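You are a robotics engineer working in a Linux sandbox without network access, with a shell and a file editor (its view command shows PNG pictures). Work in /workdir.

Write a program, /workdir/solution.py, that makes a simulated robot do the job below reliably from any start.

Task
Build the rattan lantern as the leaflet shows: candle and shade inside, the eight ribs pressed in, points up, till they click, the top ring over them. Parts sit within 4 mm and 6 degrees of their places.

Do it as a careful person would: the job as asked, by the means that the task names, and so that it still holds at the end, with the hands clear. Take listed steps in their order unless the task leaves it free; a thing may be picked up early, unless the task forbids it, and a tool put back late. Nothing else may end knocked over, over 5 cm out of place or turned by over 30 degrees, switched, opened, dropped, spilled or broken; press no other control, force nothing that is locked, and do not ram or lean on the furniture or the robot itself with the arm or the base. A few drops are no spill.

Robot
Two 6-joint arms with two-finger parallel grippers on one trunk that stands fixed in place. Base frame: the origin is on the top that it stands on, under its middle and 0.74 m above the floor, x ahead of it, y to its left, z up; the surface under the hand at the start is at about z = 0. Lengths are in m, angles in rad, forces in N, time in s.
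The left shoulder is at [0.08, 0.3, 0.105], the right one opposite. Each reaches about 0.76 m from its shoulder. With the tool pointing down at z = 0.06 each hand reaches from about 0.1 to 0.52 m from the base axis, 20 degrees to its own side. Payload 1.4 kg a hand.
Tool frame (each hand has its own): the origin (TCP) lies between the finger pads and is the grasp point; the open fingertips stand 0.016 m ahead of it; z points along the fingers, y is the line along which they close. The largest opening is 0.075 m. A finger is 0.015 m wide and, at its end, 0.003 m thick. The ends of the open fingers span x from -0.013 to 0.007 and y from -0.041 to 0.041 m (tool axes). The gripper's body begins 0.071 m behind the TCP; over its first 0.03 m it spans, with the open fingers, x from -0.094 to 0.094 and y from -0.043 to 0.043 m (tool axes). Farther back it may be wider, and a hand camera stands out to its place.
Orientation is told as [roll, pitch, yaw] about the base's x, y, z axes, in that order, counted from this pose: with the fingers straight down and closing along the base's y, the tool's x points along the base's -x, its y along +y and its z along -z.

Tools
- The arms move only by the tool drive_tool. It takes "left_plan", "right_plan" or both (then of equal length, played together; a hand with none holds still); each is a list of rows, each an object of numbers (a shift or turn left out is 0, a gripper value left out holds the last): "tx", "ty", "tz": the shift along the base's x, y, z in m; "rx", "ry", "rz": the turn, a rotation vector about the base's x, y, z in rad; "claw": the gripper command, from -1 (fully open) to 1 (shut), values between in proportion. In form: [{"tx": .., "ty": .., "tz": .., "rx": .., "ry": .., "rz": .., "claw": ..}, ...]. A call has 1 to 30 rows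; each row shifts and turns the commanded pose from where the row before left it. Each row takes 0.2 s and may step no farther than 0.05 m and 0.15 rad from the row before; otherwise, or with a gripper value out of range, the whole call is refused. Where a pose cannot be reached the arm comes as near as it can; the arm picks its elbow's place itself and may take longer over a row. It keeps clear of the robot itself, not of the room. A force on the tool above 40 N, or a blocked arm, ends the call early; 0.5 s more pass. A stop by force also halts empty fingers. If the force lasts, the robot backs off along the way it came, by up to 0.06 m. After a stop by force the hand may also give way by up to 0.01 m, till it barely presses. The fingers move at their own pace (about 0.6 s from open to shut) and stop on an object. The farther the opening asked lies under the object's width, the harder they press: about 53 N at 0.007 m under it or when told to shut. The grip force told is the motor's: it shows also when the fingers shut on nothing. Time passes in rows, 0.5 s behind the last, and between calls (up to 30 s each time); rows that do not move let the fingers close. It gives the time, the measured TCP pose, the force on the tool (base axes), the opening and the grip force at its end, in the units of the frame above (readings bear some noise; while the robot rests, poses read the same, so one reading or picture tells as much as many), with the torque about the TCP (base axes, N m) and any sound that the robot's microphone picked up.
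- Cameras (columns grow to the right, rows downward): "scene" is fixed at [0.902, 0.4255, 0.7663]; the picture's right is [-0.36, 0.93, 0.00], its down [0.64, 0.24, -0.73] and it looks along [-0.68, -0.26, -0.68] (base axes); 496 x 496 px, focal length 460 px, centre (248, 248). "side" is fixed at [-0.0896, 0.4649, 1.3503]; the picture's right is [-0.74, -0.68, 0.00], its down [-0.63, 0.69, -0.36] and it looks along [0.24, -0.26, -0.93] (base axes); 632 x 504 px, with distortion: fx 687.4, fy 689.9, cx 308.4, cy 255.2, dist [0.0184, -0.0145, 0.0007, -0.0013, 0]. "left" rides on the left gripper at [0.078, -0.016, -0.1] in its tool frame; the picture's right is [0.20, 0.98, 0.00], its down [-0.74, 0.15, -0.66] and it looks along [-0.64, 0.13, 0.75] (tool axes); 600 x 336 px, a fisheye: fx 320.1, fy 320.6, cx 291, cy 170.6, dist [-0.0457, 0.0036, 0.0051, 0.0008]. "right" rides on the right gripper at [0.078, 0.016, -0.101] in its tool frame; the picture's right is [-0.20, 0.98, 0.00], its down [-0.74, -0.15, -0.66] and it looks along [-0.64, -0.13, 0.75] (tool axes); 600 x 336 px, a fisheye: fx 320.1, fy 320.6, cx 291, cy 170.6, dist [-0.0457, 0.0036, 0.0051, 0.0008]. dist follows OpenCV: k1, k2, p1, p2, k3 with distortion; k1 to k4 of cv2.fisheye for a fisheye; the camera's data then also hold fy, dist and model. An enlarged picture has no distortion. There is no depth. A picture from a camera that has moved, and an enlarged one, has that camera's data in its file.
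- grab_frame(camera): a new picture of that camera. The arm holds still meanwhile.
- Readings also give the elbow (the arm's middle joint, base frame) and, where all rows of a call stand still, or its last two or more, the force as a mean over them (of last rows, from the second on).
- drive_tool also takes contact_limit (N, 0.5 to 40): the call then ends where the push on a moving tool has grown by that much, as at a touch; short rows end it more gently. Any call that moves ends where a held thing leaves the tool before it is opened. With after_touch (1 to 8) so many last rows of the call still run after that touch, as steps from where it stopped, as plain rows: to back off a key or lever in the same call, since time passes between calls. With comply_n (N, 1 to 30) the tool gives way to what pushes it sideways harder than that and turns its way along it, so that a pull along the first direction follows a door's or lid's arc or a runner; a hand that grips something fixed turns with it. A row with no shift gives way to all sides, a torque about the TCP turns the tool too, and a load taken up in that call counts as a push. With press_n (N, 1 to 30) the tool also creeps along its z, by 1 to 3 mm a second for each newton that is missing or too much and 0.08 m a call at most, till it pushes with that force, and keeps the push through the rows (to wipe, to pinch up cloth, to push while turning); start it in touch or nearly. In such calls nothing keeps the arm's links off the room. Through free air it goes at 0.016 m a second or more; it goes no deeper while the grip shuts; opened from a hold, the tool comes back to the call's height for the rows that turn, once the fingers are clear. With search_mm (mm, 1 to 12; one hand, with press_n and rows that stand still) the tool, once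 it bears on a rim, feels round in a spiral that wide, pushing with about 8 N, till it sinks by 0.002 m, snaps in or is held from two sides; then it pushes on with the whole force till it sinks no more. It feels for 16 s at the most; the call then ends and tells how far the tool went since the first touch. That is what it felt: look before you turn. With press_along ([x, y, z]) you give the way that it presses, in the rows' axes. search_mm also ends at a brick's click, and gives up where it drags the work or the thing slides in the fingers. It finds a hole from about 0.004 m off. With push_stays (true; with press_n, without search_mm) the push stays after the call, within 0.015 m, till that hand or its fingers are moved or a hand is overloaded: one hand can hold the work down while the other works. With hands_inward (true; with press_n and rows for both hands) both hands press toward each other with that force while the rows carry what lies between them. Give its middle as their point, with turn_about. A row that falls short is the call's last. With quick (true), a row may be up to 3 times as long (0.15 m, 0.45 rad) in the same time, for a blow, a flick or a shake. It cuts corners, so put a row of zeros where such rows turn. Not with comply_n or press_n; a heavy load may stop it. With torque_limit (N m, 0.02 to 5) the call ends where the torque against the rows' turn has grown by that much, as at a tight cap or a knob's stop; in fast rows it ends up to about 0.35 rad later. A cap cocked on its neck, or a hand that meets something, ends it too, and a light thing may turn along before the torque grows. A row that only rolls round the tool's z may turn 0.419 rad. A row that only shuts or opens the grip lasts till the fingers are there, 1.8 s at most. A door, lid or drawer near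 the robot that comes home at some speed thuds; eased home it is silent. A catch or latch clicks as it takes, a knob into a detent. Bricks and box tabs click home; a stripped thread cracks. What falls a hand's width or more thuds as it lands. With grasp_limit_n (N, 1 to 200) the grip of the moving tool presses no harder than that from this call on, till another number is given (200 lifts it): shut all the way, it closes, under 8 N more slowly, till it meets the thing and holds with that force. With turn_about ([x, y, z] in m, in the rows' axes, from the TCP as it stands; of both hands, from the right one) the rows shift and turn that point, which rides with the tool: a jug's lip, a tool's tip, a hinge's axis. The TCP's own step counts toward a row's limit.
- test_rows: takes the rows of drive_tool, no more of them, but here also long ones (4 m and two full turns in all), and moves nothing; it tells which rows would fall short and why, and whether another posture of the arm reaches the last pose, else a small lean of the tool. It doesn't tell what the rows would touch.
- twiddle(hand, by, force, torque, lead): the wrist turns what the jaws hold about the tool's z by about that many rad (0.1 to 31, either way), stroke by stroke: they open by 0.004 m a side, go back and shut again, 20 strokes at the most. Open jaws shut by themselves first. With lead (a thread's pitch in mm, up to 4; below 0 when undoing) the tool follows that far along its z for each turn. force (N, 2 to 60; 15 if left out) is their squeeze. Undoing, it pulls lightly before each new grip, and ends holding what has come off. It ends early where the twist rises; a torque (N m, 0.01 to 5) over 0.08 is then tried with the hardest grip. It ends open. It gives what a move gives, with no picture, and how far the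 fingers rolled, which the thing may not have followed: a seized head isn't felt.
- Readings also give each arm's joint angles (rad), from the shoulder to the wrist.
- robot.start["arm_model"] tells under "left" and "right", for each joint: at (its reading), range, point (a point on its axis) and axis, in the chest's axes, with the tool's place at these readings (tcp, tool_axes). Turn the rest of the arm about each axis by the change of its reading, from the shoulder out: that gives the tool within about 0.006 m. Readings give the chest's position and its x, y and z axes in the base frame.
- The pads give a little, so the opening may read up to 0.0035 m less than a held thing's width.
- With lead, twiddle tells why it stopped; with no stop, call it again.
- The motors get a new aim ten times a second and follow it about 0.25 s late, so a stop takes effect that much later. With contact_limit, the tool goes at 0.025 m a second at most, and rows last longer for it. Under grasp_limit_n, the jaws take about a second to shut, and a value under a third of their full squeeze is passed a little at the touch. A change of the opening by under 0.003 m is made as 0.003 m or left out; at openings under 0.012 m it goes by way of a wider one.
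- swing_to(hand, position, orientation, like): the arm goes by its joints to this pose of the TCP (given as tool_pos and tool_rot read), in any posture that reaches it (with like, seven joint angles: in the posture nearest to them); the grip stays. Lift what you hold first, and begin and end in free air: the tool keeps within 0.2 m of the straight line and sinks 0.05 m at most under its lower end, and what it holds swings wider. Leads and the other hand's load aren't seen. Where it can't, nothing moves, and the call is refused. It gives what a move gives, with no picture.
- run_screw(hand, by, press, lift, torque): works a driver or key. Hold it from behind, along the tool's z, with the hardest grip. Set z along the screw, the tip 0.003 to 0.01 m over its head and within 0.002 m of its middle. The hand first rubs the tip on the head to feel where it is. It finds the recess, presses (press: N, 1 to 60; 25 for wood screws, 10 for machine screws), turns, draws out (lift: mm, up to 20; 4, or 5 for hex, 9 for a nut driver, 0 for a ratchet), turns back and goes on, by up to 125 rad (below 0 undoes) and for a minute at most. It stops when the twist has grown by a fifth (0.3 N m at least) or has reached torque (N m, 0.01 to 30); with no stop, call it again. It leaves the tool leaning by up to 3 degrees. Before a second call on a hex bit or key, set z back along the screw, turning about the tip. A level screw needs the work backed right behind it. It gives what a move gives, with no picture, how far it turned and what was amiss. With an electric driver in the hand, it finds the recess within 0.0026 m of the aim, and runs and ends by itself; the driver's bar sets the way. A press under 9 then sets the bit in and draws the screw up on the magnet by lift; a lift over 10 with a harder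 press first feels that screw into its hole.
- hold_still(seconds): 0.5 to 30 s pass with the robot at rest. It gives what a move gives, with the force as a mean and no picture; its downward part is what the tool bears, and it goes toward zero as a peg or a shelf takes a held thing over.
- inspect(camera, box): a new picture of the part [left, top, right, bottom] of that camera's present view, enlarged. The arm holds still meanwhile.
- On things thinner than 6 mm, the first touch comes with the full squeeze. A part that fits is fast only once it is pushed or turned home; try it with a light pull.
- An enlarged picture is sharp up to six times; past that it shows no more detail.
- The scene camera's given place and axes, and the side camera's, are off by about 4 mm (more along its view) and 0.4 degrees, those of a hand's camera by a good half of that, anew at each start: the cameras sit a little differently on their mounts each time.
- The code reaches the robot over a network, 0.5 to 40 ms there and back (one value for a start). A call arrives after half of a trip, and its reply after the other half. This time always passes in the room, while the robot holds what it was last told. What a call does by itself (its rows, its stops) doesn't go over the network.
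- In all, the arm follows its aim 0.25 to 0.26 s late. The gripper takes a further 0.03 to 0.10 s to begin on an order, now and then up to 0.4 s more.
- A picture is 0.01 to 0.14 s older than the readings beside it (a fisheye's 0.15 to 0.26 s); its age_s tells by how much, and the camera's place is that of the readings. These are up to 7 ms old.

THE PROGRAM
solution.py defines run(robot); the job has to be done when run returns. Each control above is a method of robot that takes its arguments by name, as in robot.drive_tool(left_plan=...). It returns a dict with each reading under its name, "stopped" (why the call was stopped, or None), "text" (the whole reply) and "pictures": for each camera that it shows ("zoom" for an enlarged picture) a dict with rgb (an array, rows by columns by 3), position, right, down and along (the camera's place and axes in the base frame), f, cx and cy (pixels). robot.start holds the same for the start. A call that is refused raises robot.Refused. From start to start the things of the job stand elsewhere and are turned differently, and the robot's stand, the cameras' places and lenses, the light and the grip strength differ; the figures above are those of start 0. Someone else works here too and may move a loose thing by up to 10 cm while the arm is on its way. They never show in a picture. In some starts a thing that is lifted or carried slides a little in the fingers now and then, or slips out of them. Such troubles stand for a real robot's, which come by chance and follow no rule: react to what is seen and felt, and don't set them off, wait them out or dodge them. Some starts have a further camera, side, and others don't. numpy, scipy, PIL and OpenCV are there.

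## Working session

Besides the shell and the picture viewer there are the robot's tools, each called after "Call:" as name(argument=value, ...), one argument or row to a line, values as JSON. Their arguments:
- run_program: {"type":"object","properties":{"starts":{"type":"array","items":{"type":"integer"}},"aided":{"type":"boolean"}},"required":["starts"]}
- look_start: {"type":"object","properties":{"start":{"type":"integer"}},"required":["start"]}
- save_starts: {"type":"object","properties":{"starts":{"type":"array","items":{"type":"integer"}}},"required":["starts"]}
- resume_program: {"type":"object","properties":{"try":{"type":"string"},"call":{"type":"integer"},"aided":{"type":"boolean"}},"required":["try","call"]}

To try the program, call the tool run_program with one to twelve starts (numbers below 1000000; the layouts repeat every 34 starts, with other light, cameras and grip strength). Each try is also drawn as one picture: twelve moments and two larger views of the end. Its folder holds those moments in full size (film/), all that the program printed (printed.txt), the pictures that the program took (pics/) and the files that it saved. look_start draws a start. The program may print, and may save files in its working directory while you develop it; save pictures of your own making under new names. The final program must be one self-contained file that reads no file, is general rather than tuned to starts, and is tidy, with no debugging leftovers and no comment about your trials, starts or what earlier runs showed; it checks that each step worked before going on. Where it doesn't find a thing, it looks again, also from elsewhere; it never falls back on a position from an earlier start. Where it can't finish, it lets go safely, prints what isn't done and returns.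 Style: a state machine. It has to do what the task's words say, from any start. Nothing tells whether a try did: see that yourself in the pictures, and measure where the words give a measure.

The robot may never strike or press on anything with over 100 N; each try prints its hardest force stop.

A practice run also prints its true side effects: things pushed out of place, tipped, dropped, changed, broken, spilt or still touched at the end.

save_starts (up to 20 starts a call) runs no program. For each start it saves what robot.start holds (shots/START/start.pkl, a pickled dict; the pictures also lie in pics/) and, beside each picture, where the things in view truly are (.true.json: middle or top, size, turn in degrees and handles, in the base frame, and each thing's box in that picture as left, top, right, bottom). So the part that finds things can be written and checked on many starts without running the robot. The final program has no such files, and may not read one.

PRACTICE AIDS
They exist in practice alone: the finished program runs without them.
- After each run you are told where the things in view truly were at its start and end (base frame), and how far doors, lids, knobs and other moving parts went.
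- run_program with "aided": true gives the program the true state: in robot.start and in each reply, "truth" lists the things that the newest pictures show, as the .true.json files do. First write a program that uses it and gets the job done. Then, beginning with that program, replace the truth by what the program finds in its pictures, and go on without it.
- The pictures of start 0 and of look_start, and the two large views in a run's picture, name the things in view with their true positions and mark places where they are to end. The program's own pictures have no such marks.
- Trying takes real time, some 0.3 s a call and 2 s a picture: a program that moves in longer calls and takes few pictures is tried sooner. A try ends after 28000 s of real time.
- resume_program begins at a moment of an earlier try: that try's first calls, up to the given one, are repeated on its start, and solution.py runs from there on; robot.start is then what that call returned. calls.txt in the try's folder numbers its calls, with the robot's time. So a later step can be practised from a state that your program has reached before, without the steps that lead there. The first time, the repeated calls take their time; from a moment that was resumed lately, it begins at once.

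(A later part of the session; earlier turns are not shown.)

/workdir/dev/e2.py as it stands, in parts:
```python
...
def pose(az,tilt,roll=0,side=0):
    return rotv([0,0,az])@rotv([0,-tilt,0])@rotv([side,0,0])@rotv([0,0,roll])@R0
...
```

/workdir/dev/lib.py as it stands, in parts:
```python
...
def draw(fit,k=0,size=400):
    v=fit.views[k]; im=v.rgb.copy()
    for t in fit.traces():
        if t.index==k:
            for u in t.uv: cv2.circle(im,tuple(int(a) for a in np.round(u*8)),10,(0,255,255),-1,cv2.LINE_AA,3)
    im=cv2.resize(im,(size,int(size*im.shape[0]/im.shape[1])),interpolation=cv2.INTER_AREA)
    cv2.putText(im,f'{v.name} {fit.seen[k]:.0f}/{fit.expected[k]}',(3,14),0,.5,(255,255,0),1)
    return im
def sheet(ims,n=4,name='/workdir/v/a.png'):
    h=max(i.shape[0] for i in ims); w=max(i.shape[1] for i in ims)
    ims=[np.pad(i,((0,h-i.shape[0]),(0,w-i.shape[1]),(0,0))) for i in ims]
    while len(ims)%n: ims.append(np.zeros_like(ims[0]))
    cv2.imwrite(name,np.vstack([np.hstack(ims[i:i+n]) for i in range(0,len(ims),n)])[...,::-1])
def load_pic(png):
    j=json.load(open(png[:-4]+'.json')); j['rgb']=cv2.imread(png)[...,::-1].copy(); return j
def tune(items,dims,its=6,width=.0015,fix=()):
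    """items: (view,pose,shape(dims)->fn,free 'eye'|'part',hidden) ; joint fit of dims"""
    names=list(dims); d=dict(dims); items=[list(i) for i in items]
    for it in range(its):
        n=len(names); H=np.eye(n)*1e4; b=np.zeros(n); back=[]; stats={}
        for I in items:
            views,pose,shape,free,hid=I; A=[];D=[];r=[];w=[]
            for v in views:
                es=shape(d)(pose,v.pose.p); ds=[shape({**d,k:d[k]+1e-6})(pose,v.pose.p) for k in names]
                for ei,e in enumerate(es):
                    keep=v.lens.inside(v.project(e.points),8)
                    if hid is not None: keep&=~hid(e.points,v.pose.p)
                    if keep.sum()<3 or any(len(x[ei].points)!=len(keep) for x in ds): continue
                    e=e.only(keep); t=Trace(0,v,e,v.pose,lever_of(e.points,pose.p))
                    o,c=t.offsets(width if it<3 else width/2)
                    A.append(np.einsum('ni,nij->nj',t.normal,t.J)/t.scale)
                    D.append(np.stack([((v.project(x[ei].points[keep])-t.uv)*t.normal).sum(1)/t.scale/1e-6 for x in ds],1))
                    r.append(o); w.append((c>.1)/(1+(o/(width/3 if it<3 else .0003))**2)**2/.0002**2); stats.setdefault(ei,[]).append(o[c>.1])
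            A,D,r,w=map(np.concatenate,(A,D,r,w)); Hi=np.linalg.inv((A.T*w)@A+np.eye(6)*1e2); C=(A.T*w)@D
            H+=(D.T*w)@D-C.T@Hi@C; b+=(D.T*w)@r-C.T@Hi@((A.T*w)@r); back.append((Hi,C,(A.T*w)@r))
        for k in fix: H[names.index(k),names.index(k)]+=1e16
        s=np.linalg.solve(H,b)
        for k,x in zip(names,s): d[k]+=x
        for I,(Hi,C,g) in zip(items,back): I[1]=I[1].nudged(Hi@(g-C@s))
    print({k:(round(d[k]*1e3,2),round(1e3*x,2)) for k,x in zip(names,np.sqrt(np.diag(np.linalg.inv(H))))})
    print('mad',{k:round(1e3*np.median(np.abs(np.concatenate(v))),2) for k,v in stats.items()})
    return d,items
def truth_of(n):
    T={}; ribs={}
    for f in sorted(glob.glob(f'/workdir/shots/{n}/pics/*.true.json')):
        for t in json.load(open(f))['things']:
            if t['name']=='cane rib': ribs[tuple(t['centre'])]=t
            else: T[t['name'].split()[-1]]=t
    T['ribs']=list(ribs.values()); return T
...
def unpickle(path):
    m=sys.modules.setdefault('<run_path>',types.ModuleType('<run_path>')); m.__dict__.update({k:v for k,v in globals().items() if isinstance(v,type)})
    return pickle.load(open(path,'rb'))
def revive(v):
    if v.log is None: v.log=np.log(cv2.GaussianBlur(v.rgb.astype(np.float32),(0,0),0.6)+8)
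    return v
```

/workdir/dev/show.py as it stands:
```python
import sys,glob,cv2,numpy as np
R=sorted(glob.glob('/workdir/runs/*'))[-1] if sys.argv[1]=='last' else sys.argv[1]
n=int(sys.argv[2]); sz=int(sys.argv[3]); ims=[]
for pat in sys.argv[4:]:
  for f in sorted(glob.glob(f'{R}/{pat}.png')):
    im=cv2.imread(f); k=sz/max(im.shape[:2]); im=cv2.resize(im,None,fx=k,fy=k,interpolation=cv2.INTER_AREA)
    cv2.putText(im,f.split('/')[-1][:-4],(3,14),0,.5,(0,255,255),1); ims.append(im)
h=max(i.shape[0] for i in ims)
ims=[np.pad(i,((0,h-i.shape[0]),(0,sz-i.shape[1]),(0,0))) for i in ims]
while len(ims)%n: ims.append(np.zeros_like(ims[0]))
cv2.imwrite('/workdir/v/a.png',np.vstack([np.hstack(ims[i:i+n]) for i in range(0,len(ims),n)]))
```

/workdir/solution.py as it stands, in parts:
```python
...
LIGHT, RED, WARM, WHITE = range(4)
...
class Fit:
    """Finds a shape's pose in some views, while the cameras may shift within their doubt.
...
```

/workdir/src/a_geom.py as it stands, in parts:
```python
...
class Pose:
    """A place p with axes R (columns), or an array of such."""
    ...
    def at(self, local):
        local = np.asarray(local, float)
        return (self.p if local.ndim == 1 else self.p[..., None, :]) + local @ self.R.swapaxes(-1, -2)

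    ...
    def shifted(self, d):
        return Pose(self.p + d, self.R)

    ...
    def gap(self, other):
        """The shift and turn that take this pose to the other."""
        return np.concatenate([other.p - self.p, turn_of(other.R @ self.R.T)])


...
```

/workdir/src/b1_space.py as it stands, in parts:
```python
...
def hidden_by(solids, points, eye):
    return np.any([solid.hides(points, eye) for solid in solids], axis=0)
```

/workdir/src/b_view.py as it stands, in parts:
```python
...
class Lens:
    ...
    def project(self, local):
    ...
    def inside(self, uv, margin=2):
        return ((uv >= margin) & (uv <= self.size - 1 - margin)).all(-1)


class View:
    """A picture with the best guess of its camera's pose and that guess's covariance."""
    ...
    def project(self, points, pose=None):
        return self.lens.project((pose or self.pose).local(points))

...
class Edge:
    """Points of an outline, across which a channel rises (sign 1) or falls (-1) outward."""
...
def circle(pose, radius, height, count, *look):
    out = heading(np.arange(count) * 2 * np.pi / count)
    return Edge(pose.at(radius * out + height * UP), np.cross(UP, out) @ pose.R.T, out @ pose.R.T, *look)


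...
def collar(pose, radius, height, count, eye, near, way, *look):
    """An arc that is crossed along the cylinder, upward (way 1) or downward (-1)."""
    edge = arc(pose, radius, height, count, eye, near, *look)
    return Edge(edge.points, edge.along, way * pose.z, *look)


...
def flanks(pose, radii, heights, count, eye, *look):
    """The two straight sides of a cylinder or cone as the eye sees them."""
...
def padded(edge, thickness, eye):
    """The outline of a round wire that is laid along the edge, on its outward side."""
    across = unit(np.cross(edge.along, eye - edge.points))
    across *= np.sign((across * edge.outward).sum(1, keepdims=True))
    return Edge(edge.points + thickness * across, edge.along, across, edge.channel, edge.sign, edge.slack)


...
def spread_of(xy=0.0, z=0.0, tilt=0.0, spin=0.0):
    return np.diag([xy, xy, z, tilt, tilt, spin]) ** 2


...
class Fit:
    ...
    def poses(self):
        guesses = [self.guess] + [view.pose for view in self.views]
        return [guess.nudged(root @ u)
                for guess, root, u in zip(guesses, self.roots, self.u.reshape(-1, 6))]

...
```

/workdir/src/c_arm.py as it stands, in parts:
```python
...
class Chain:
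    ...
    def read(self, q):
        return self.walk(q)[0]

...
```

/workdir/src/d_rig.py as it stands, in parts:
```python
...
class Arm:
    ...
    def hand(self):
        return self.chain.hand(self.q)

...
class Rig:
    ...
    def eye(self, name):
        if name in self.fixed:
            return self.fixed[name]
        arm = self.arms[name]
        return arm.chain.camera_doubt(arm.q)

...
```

View /workdir/v/a.png

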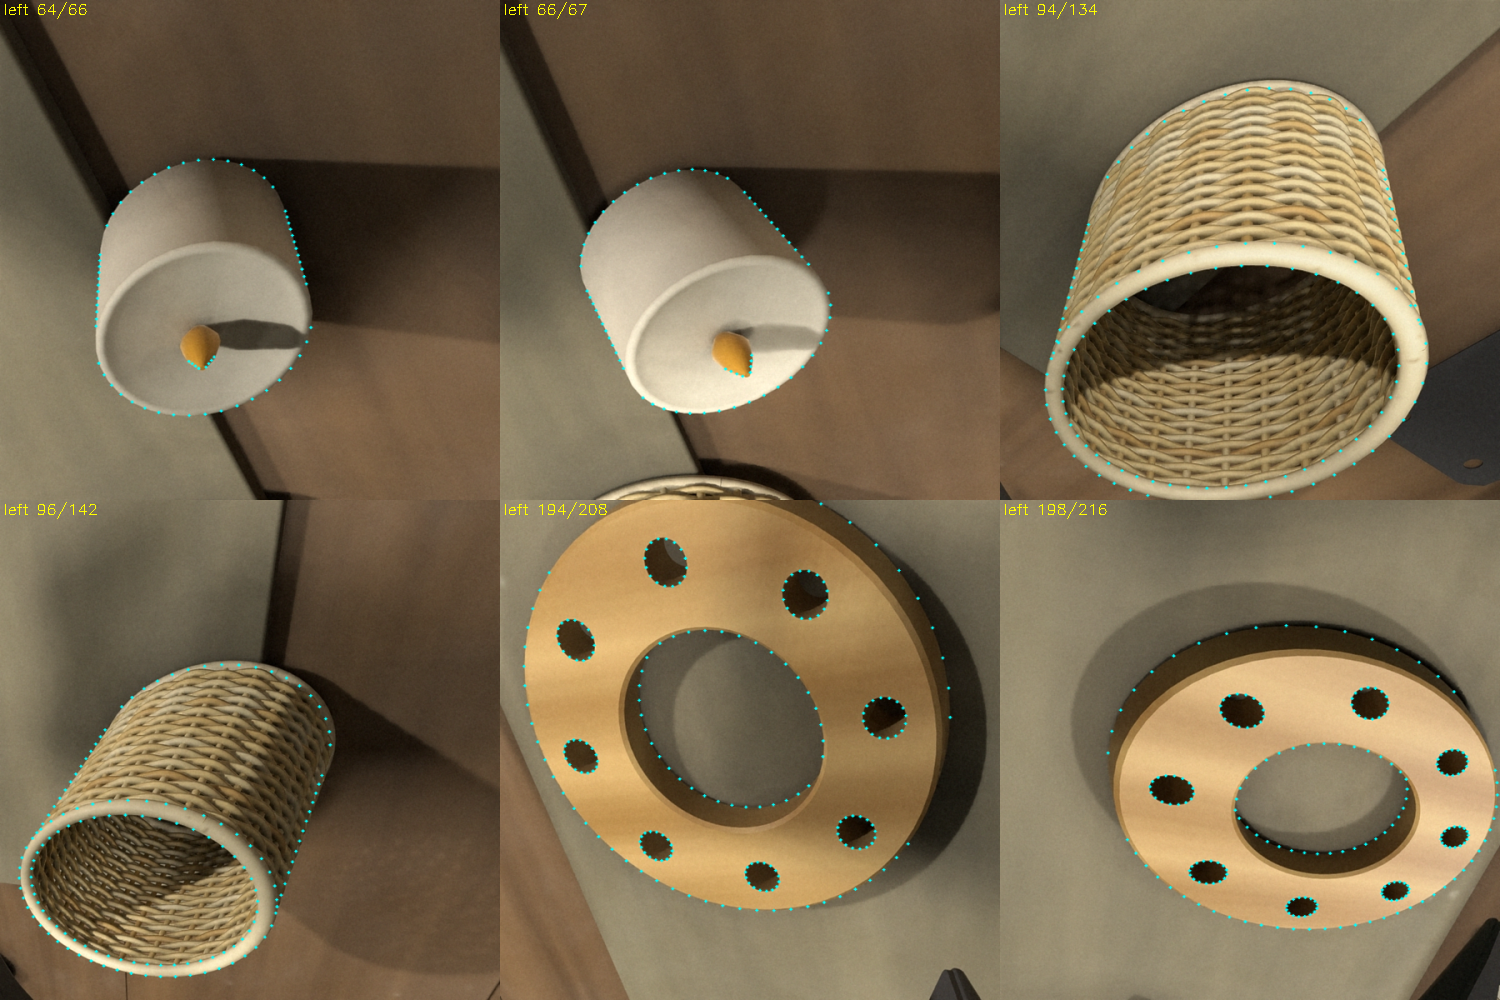

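```bash
cd /workdir; sed -i "s/print({k:(round(d\[k\]\*1e3,2),round(1e3\*x,2))/print({k:(round(float(d[k])*1e3,2),round(1e3*float(x),2))/; s/k:round(1e3\*np.median(np.abs(np.concatenate(v))),2)/k:round(1e3*float(np.median(np.abs(np.concatenate(v)))),2)/" dev/lib.py
cat > dev/tune2.py <<'E'
exec(open('/workdir/dev/lib.py').read())
D,n=unpickle('/workdir/runs/015_start29/data.pkl')
def shade(d):
    def f(pose,eye):
        top=circle(pose,d['R'],d['h']-d['t'],48,LIGHT,-1); inner=Edge(top.points,top.along,-top.outward,LIGHT,-1)
        return [padded(top,d['t'],eye),padded(inner,d['t'],eye),padded(end(pose,d['R'],d['t'],48,eye,-1,LIGHT,-1),d['t'],eye),collar(pose,d['w'],d['b'],48,eye,True,1,LIGHT,-1)]+flanks(pose,d['w'],(.01,.095),14,eye,WARM,-1)
    return f
ims=[]
for kind,sh,dims,z0,fix in (('shade',shade,dict(R=.0434,t=.0026,h=.105,w=.0455,b=.005),.0525,('h',)),):
    items=[]
    for k,c,v in D['close']:
        if k!=kind: continue
        revive(v); hid=lambda p,e,v=v:hidden_by(v.arms,p,e)
        F=Fit([v],sh(dims),Pose(c-[0,0,z0]),spread_of(.003,.002,.1 if kind=='candle' else .01,.25 if kind=='ring' else 0),hid)
        print(kind,round(F.support,2),(F.pose.at([0,0,z0])-c)*1e3,np.degrees(F.pose.tilt),v.pose.gap(F.poses()[1])*1e3); v.pose=F.poses()[1]
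        items.append(([v],F.pose,sh,'part',hid))
    d,items=tune(items,dims,fix=fix)
    for I in items:
        v=I[0][0]; v.doubt=v.doubt*1e-4; ims.append(draw(Fit([v],sh(d),I[1],spread_of(.0001,.0001),I[4]),0,700))
def rib(d):
    def f(pose,eye):
        look=RED,-1; r=d['r']
        return flanks(pose,r,(d['hi']+.003,.09),10,eye,*look)+flanks(pose,r,(.093,d['sh']-.001),10,eye,*look)+flanks(pose,(r,d['tip']),(d['sh'],.149),6,eye,*look)+[end(pose,d['tip'],.149,12,eye,1,*look),collar(pose,d['br'],d['lo'],20,eye,True,1,RED,-1),collar(pose,d['br'],d['hi'],20,eye,True,1,RED,1)]
    return f
dims=dict(r=.006,hi=.043,lo=.031,sh=.138,tip=.002,br=.0063); items=[]
T=truth_of(29)
vs=[revive(v) for k,c,v in D['close'] if k=='rib']
for v in vs:
  for t in T['ribs']:
    c=np.array(t['centre']); hid=lambda p,e,v=v:hidden_by(v.arms,p,e)|(p[:,2]<.036)
    if not v.lens.inside(v.project(np.array([c+[0,0,.075],c-[0,0,.045]])),20).all(): continue
    F=Fit([v],rib(dims),Pose(c-[0,0,.0745]),spread_of(.002,.001,.04),hid)
    print('rib',c,round(F.support,2),F.expected,(F.pose.at([0,0,.0745])-c)*1e3,np.degrees(F.pose.tilt))
    if F.support>.75:
        import copy; w=copy.copy(v); w.pose=F.poses()[1]; w.doubt=w.doubt*1e-4; items.append(([w],F.pose,rib,'part',hid))
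d,items=tune(items,dims,fix=('r','br'))
for I in items[:2]: ims.append(draw(Fit(I[0],rib(d),I[1],spread_of(.0001,.0001),I[4]),0,700))
sheet(ims,2)
E
python3 dev/tune2.py
```

```text
shade 0.68 [-0.96  0.86 -1.25] 0.3701550467401545 [ 0.67 -0.56  0.64 -3.16 -1.56 -1.06]
shade 0.61 [ 0.56  0.35 -1.18] 0.24463373000958696 [-0.1   0.08  0.4  -0.15 -1.07 -0.73]
{'R': (42.84, 0.2), 't': (2.45, 0.02), 'h': (105.0, 0.0), 'w': (45.66, 0.17), 'b': (9.87, 0.3)}
mad {0: 0.11, 1: 0.09, 2: 0.08, 3: 0.18, 4: 0.24, 5: 0.09}
rib [ 0.28 -0.14  0.08] 0.72 [76] [ 2.67 -1.65 -0.41] 0.2717789026678024
rib [ 0.28 -0.14  0.08] 0.42 [76] [-0.6   0.32 -0.16] 0.33581867385807856
rib [ 0.28 -0.2   0.08] 0.59 [76] [-0.52  0.54 -0.22] 0.6634981154984819
rib [ 0.29 -0.31  0.08] 0.73 [74] [ 4.66 -3.54 -0.75] 7.286743599673298
rib [ 0.28 -0.26  0.08] 0.57 [75] [ 0.13 -8.2  -0.87] 7.573179929061275
rib [ 0.29 -0.31  0.08] 0.62 [75] [ 3.95 -5.25  0.09] 7.361992849426583
rib [ 0.28 -0.2   0.08] 0.7 [70] [ 0.85 -1.98 -0.25] 0.5231318167497943
rib [ 0.37 -0.2   0.08] 0.74 [76] [ 1.65 -2.05 -0.55] 0.9968273028330507
rib [ 0.37 -0.25  0.08] 0.7 [76] [ 1.43 -2.33 -0.4 ] 1.2556941687318042
rib [ 0.37 -0.2   0.08] 0.69 [75] [-0.66  0.05 -0.95] 0.5657706191743125
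rib [ 0.37 -0.25  0.08] 0.65 [76] [-0.68  0.   -0.73] 0.5177525534552417
rib [ 0.37 -0.3   0.08] 0.71 [76] [-0.33  0.34 -0.72] 0.6478711896503585
{'r': (6.0, 0.0), 'hi': (43.0, 10.0), 'lo': (31.0, 10.0), 'sh': (138.0, 10.0), 'tip': (2.0, 10.0), 'br': (6.3, 0.0)}
mad {}
```

View /workdir/v/a.png

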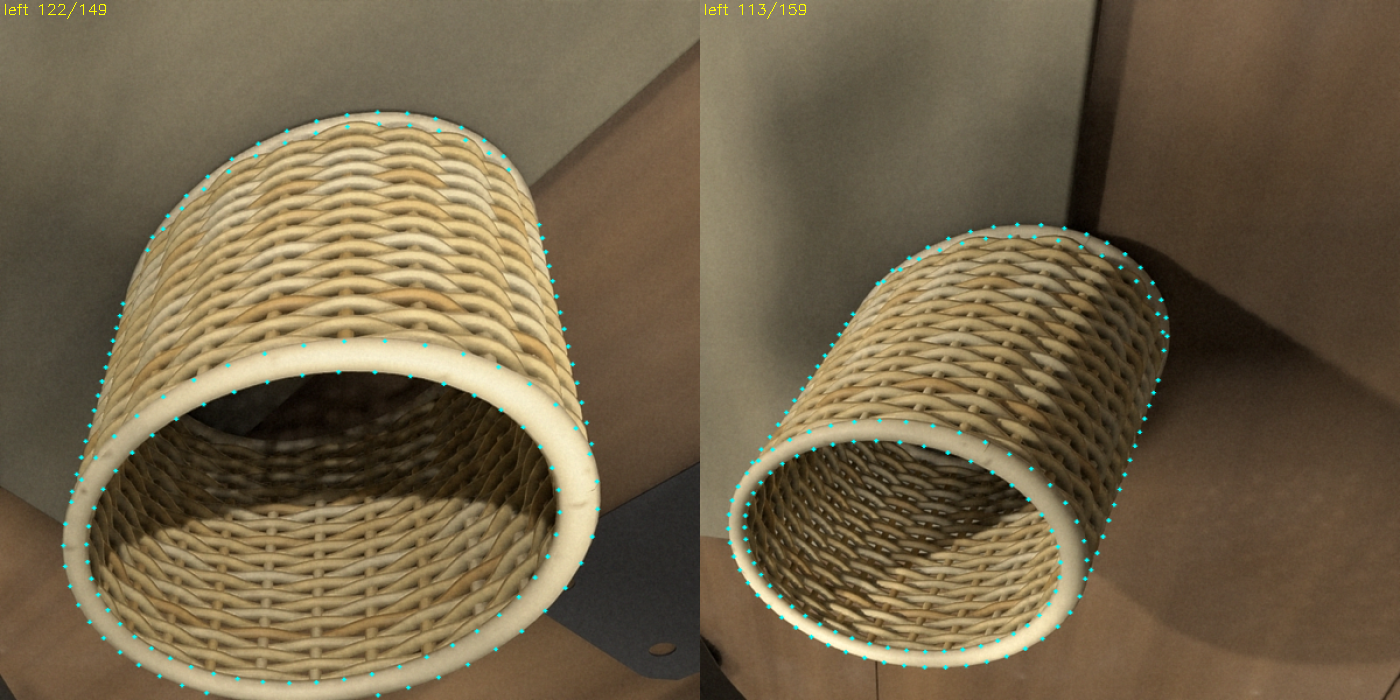

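```bash
cd /workdir; sed -i 's/if F.support>.75/if F.support>.68/; s/for I in items\[:2\]: ims.append(draw(Fit(I\[0\],rib(d),I\[1\],spread_of(.0001,.0001),I\[4\]),0,700))/ims=[draw(Fit(I[0],rib(d),I[1],spread_of(.0001,.0001),I[4]),0,700) for I in items[:4]]/' dev/tune2.py; python3 dev/tune2.py | tail -2
```

```text
{'r': (6.0, 0.0), 'hi': (36.57, 1.48), 'lo': (22.36, 10.0), 'sh': (140.35, 0.21), 'tip': (2.73, 0.08), 'br': (6.3, 0.0)}
mad {0: 0.05, 1: 0.05, 2: 0.03, 3: 0.05, 4: 0.05, 5: 0.06, 6: 0.06, 8: 0.06}
```

View /workdir/v/a.png

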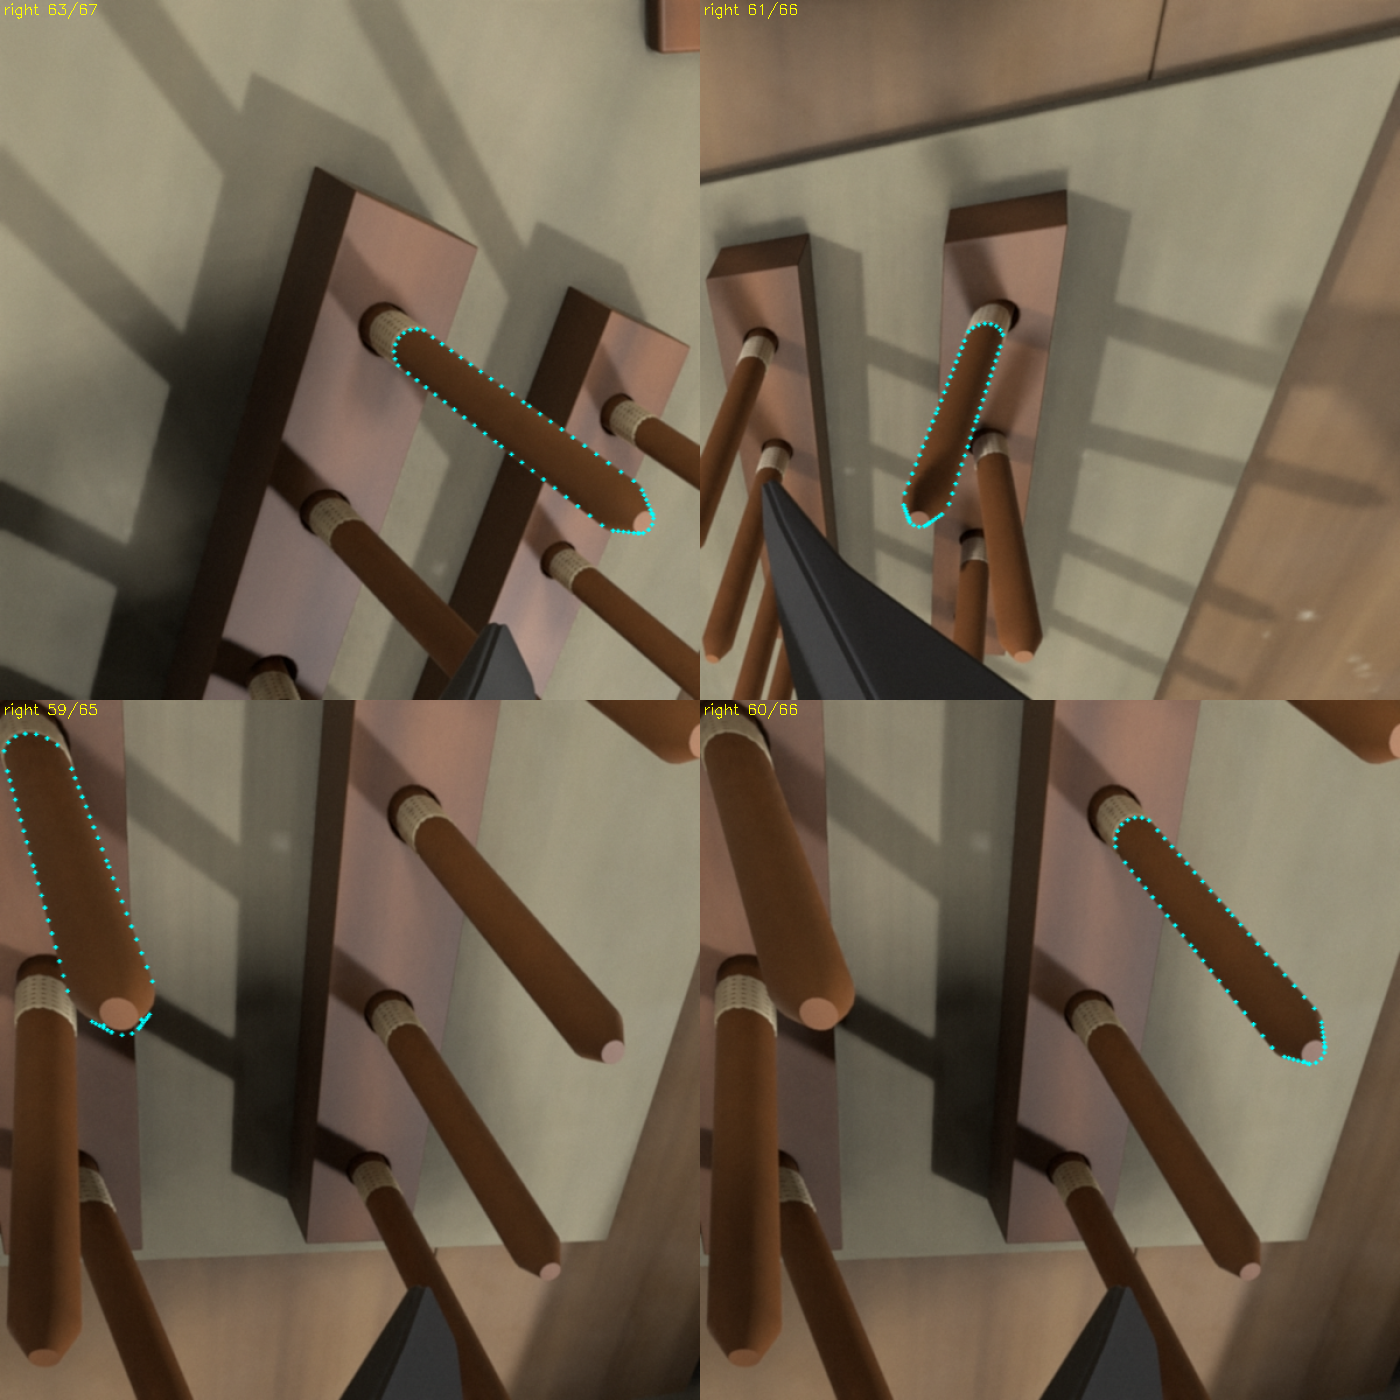

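```bash
cd /workdir; ls runs/; ls runs/011_start17 runs/014_start17 runs/011_start17/pics runs/014_start17/pics | tr '\n' ' '; cat runs/014_start17/calls.txt | tail -12 | cut -c1-200; python3 dev/show.py runs/014_start17 3 500 'pull' 'm_*'
```

```text
003_start17
005_start17
006_start17
007_start17
008_start17
009_start17
010_start17
011_start17
012_start17
013_start17
014_start17
015_start1
015_start29
runs/011_start17: aligned.pkl calls.txt down.pkl film film.png m0_left.png m0_scene.png m0_side.png m1_left.png m1_scene.png m1_side.png m2_left.png m2_scene.png m2_side.png m9_left.png m9_scene.png m9_side.png pics printed.txt solution.py  runs/011_start17/pics: 040_zoom.json 040_zoom.png 041_zoom.json 041_zoom.png 042_zoom.json 042_zoom.png 044_zoom.json 044_zoom.png 045_zoom.json 045_zoom.png 046_zoom.json 046_zoom.png 048_zoom.json 048_zoom.png 049_zoom.json 049_zoom.png 050_zoom.json 050_zoom.png 069_zoom.json 069_zoom.png 070_zoom.json 070_zoom.png 071_zoom.json 071_zoom.png  runs/014_start17: calls.txt film film.png m_left.png m_side.png pics printed.txt solution.py  runs/014_start17/pics: 053_zoom.json 053_zoom.png 057_zoom.json 057_zoom.png 058_zoom.json 058_zoom.png 065_zoom.json 065_zoom.png 066_zoom.json 066_zoom.png 073_zoom.json 073_zoom.png 074_zoom.json 074_zoom.png 081_zoom.json 081_zoom.png 082_zoom.json 082_zoom.png 089_zoom.json 089_zoom.png 090_zoom.json 090_zoom.png 097_zoom.json 097_zoom.png 098_zoom.json 098_zoom.png 105_zoom.json 105_zoom.png 106_zoom.json 106_zoom.png 113_zoom.json 113_zoom.png 114_zoom.json 114_zoom.png 85 106.9 s drive_tool
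86 106.9 s inspect
87 107.2 s inspect
88 108.4 s drive_tool
89 109.7 s drive_tool
90 111.3 s drive_tool
91 112.0 s drive_tool
92 112.8 s drive_tool
93 112.8 s inspect
94 113.1 s inspect
95 114.2 s drive_tool
96 115.6 s drive_tool
```

View /workdir/v/a.png

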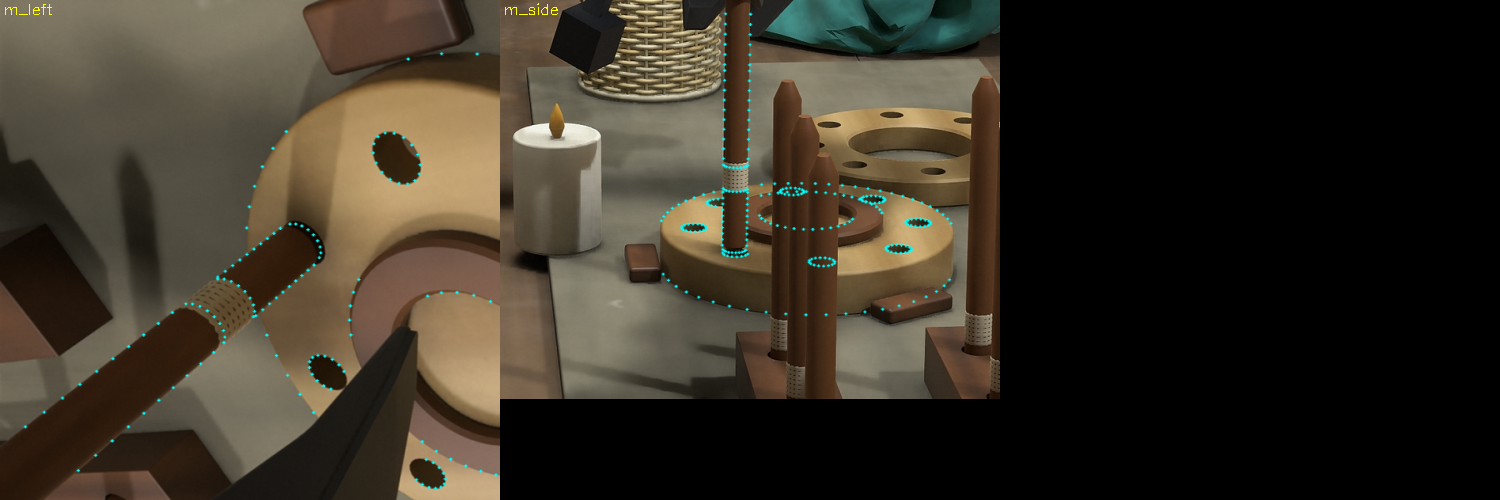

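```bash
cd /workdir; cat > dev/tune3.py <<'E'
exec(open('/workdir/dev/lib.py').read())
class Counting: pass
(rig,B,hole,held),n=unpickle('/workdir/runs/011_start17/aligned.pkl')
guess=rig.arms['right'].hand@held
def rib(d):
    def f(pose,eye):
        look=RED,-1; r=d['r']
        return flanks(pose,r,(.002,d['lo']-.002),10,eye,*look)+flanks(pose,r,(d['hi']+.003,.11),10,eye,*look)+[end(pose,d['fr'],0,20,eye,-1,*look),collar(pose,r,d['lo'],20,eye,True,1,RED,-1),collar(pose,d['br'],d['hi'],20,eye,True,1,RED,1)]
    return f
dims=dict(r=.006,hi=.042,lo=.030,br=.0062,fr=.0058); items=[]; ims=[]
for a in (57,65,73,81,89,97,105,113):
    vs=[]
    for k,name in enumerate(('left','side')):
        v=View(name,load_pic(f'/workdir/runs/014_start17/pics/{a+k:03d}_zoom.png'),*rig.eye(name))
        F=Fit([v],base_shape,B,np.zeros((6,6))); v.pose=F.poses()[1]; v.doubt=F.eye_doubts[0]; vs.append(v)
    F=Fit(vs,rib(dims),guess.shifted([0,0,.002]),spread_of(.003,.003,.03)); print(round(F.support,2),(F.pose.p-hole)*1e3)
    items.append((vs,F.pose,rib,'part',None))
d,items=tune(items,dims,fix=('br','fr'))
for I in items[:2]:
    F=Fit(I[0],rib(d),I[1],spread_of(.0001,.0001)); ims+=[draw(F,0,700),draw(F,1,700)]
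sheet(ims,2)
E
python3 dev/tune3.py
```

```text
0.89 [ 0.16 -0.77  0.67]
0.75 [ 1.7  -1.25  2.86]
0.79 [-1.95  0.03  2.03]
0.78 [ 0.04 -2.05  2.76]
0.82 [-1.62 -3.16  5.42]
0.67 [-3.01 -3.5   1.74]
0.84 [ 0.22 -0.75  1.36]
0.8 [-0.45  0.27  2.54]
{'r': (5.82, 0.01), 'hi': (43.69, 0.05), 'lo': (29.48, 0.05), 'br': (6.2, 0.0), 'fr': (5.8, 0.0)}
mad {0: 0.05, 1: 0.07, 2: 0.07, 3: 0.07, 4: 0.18, 5: 0.14, 6: 0.24}
```

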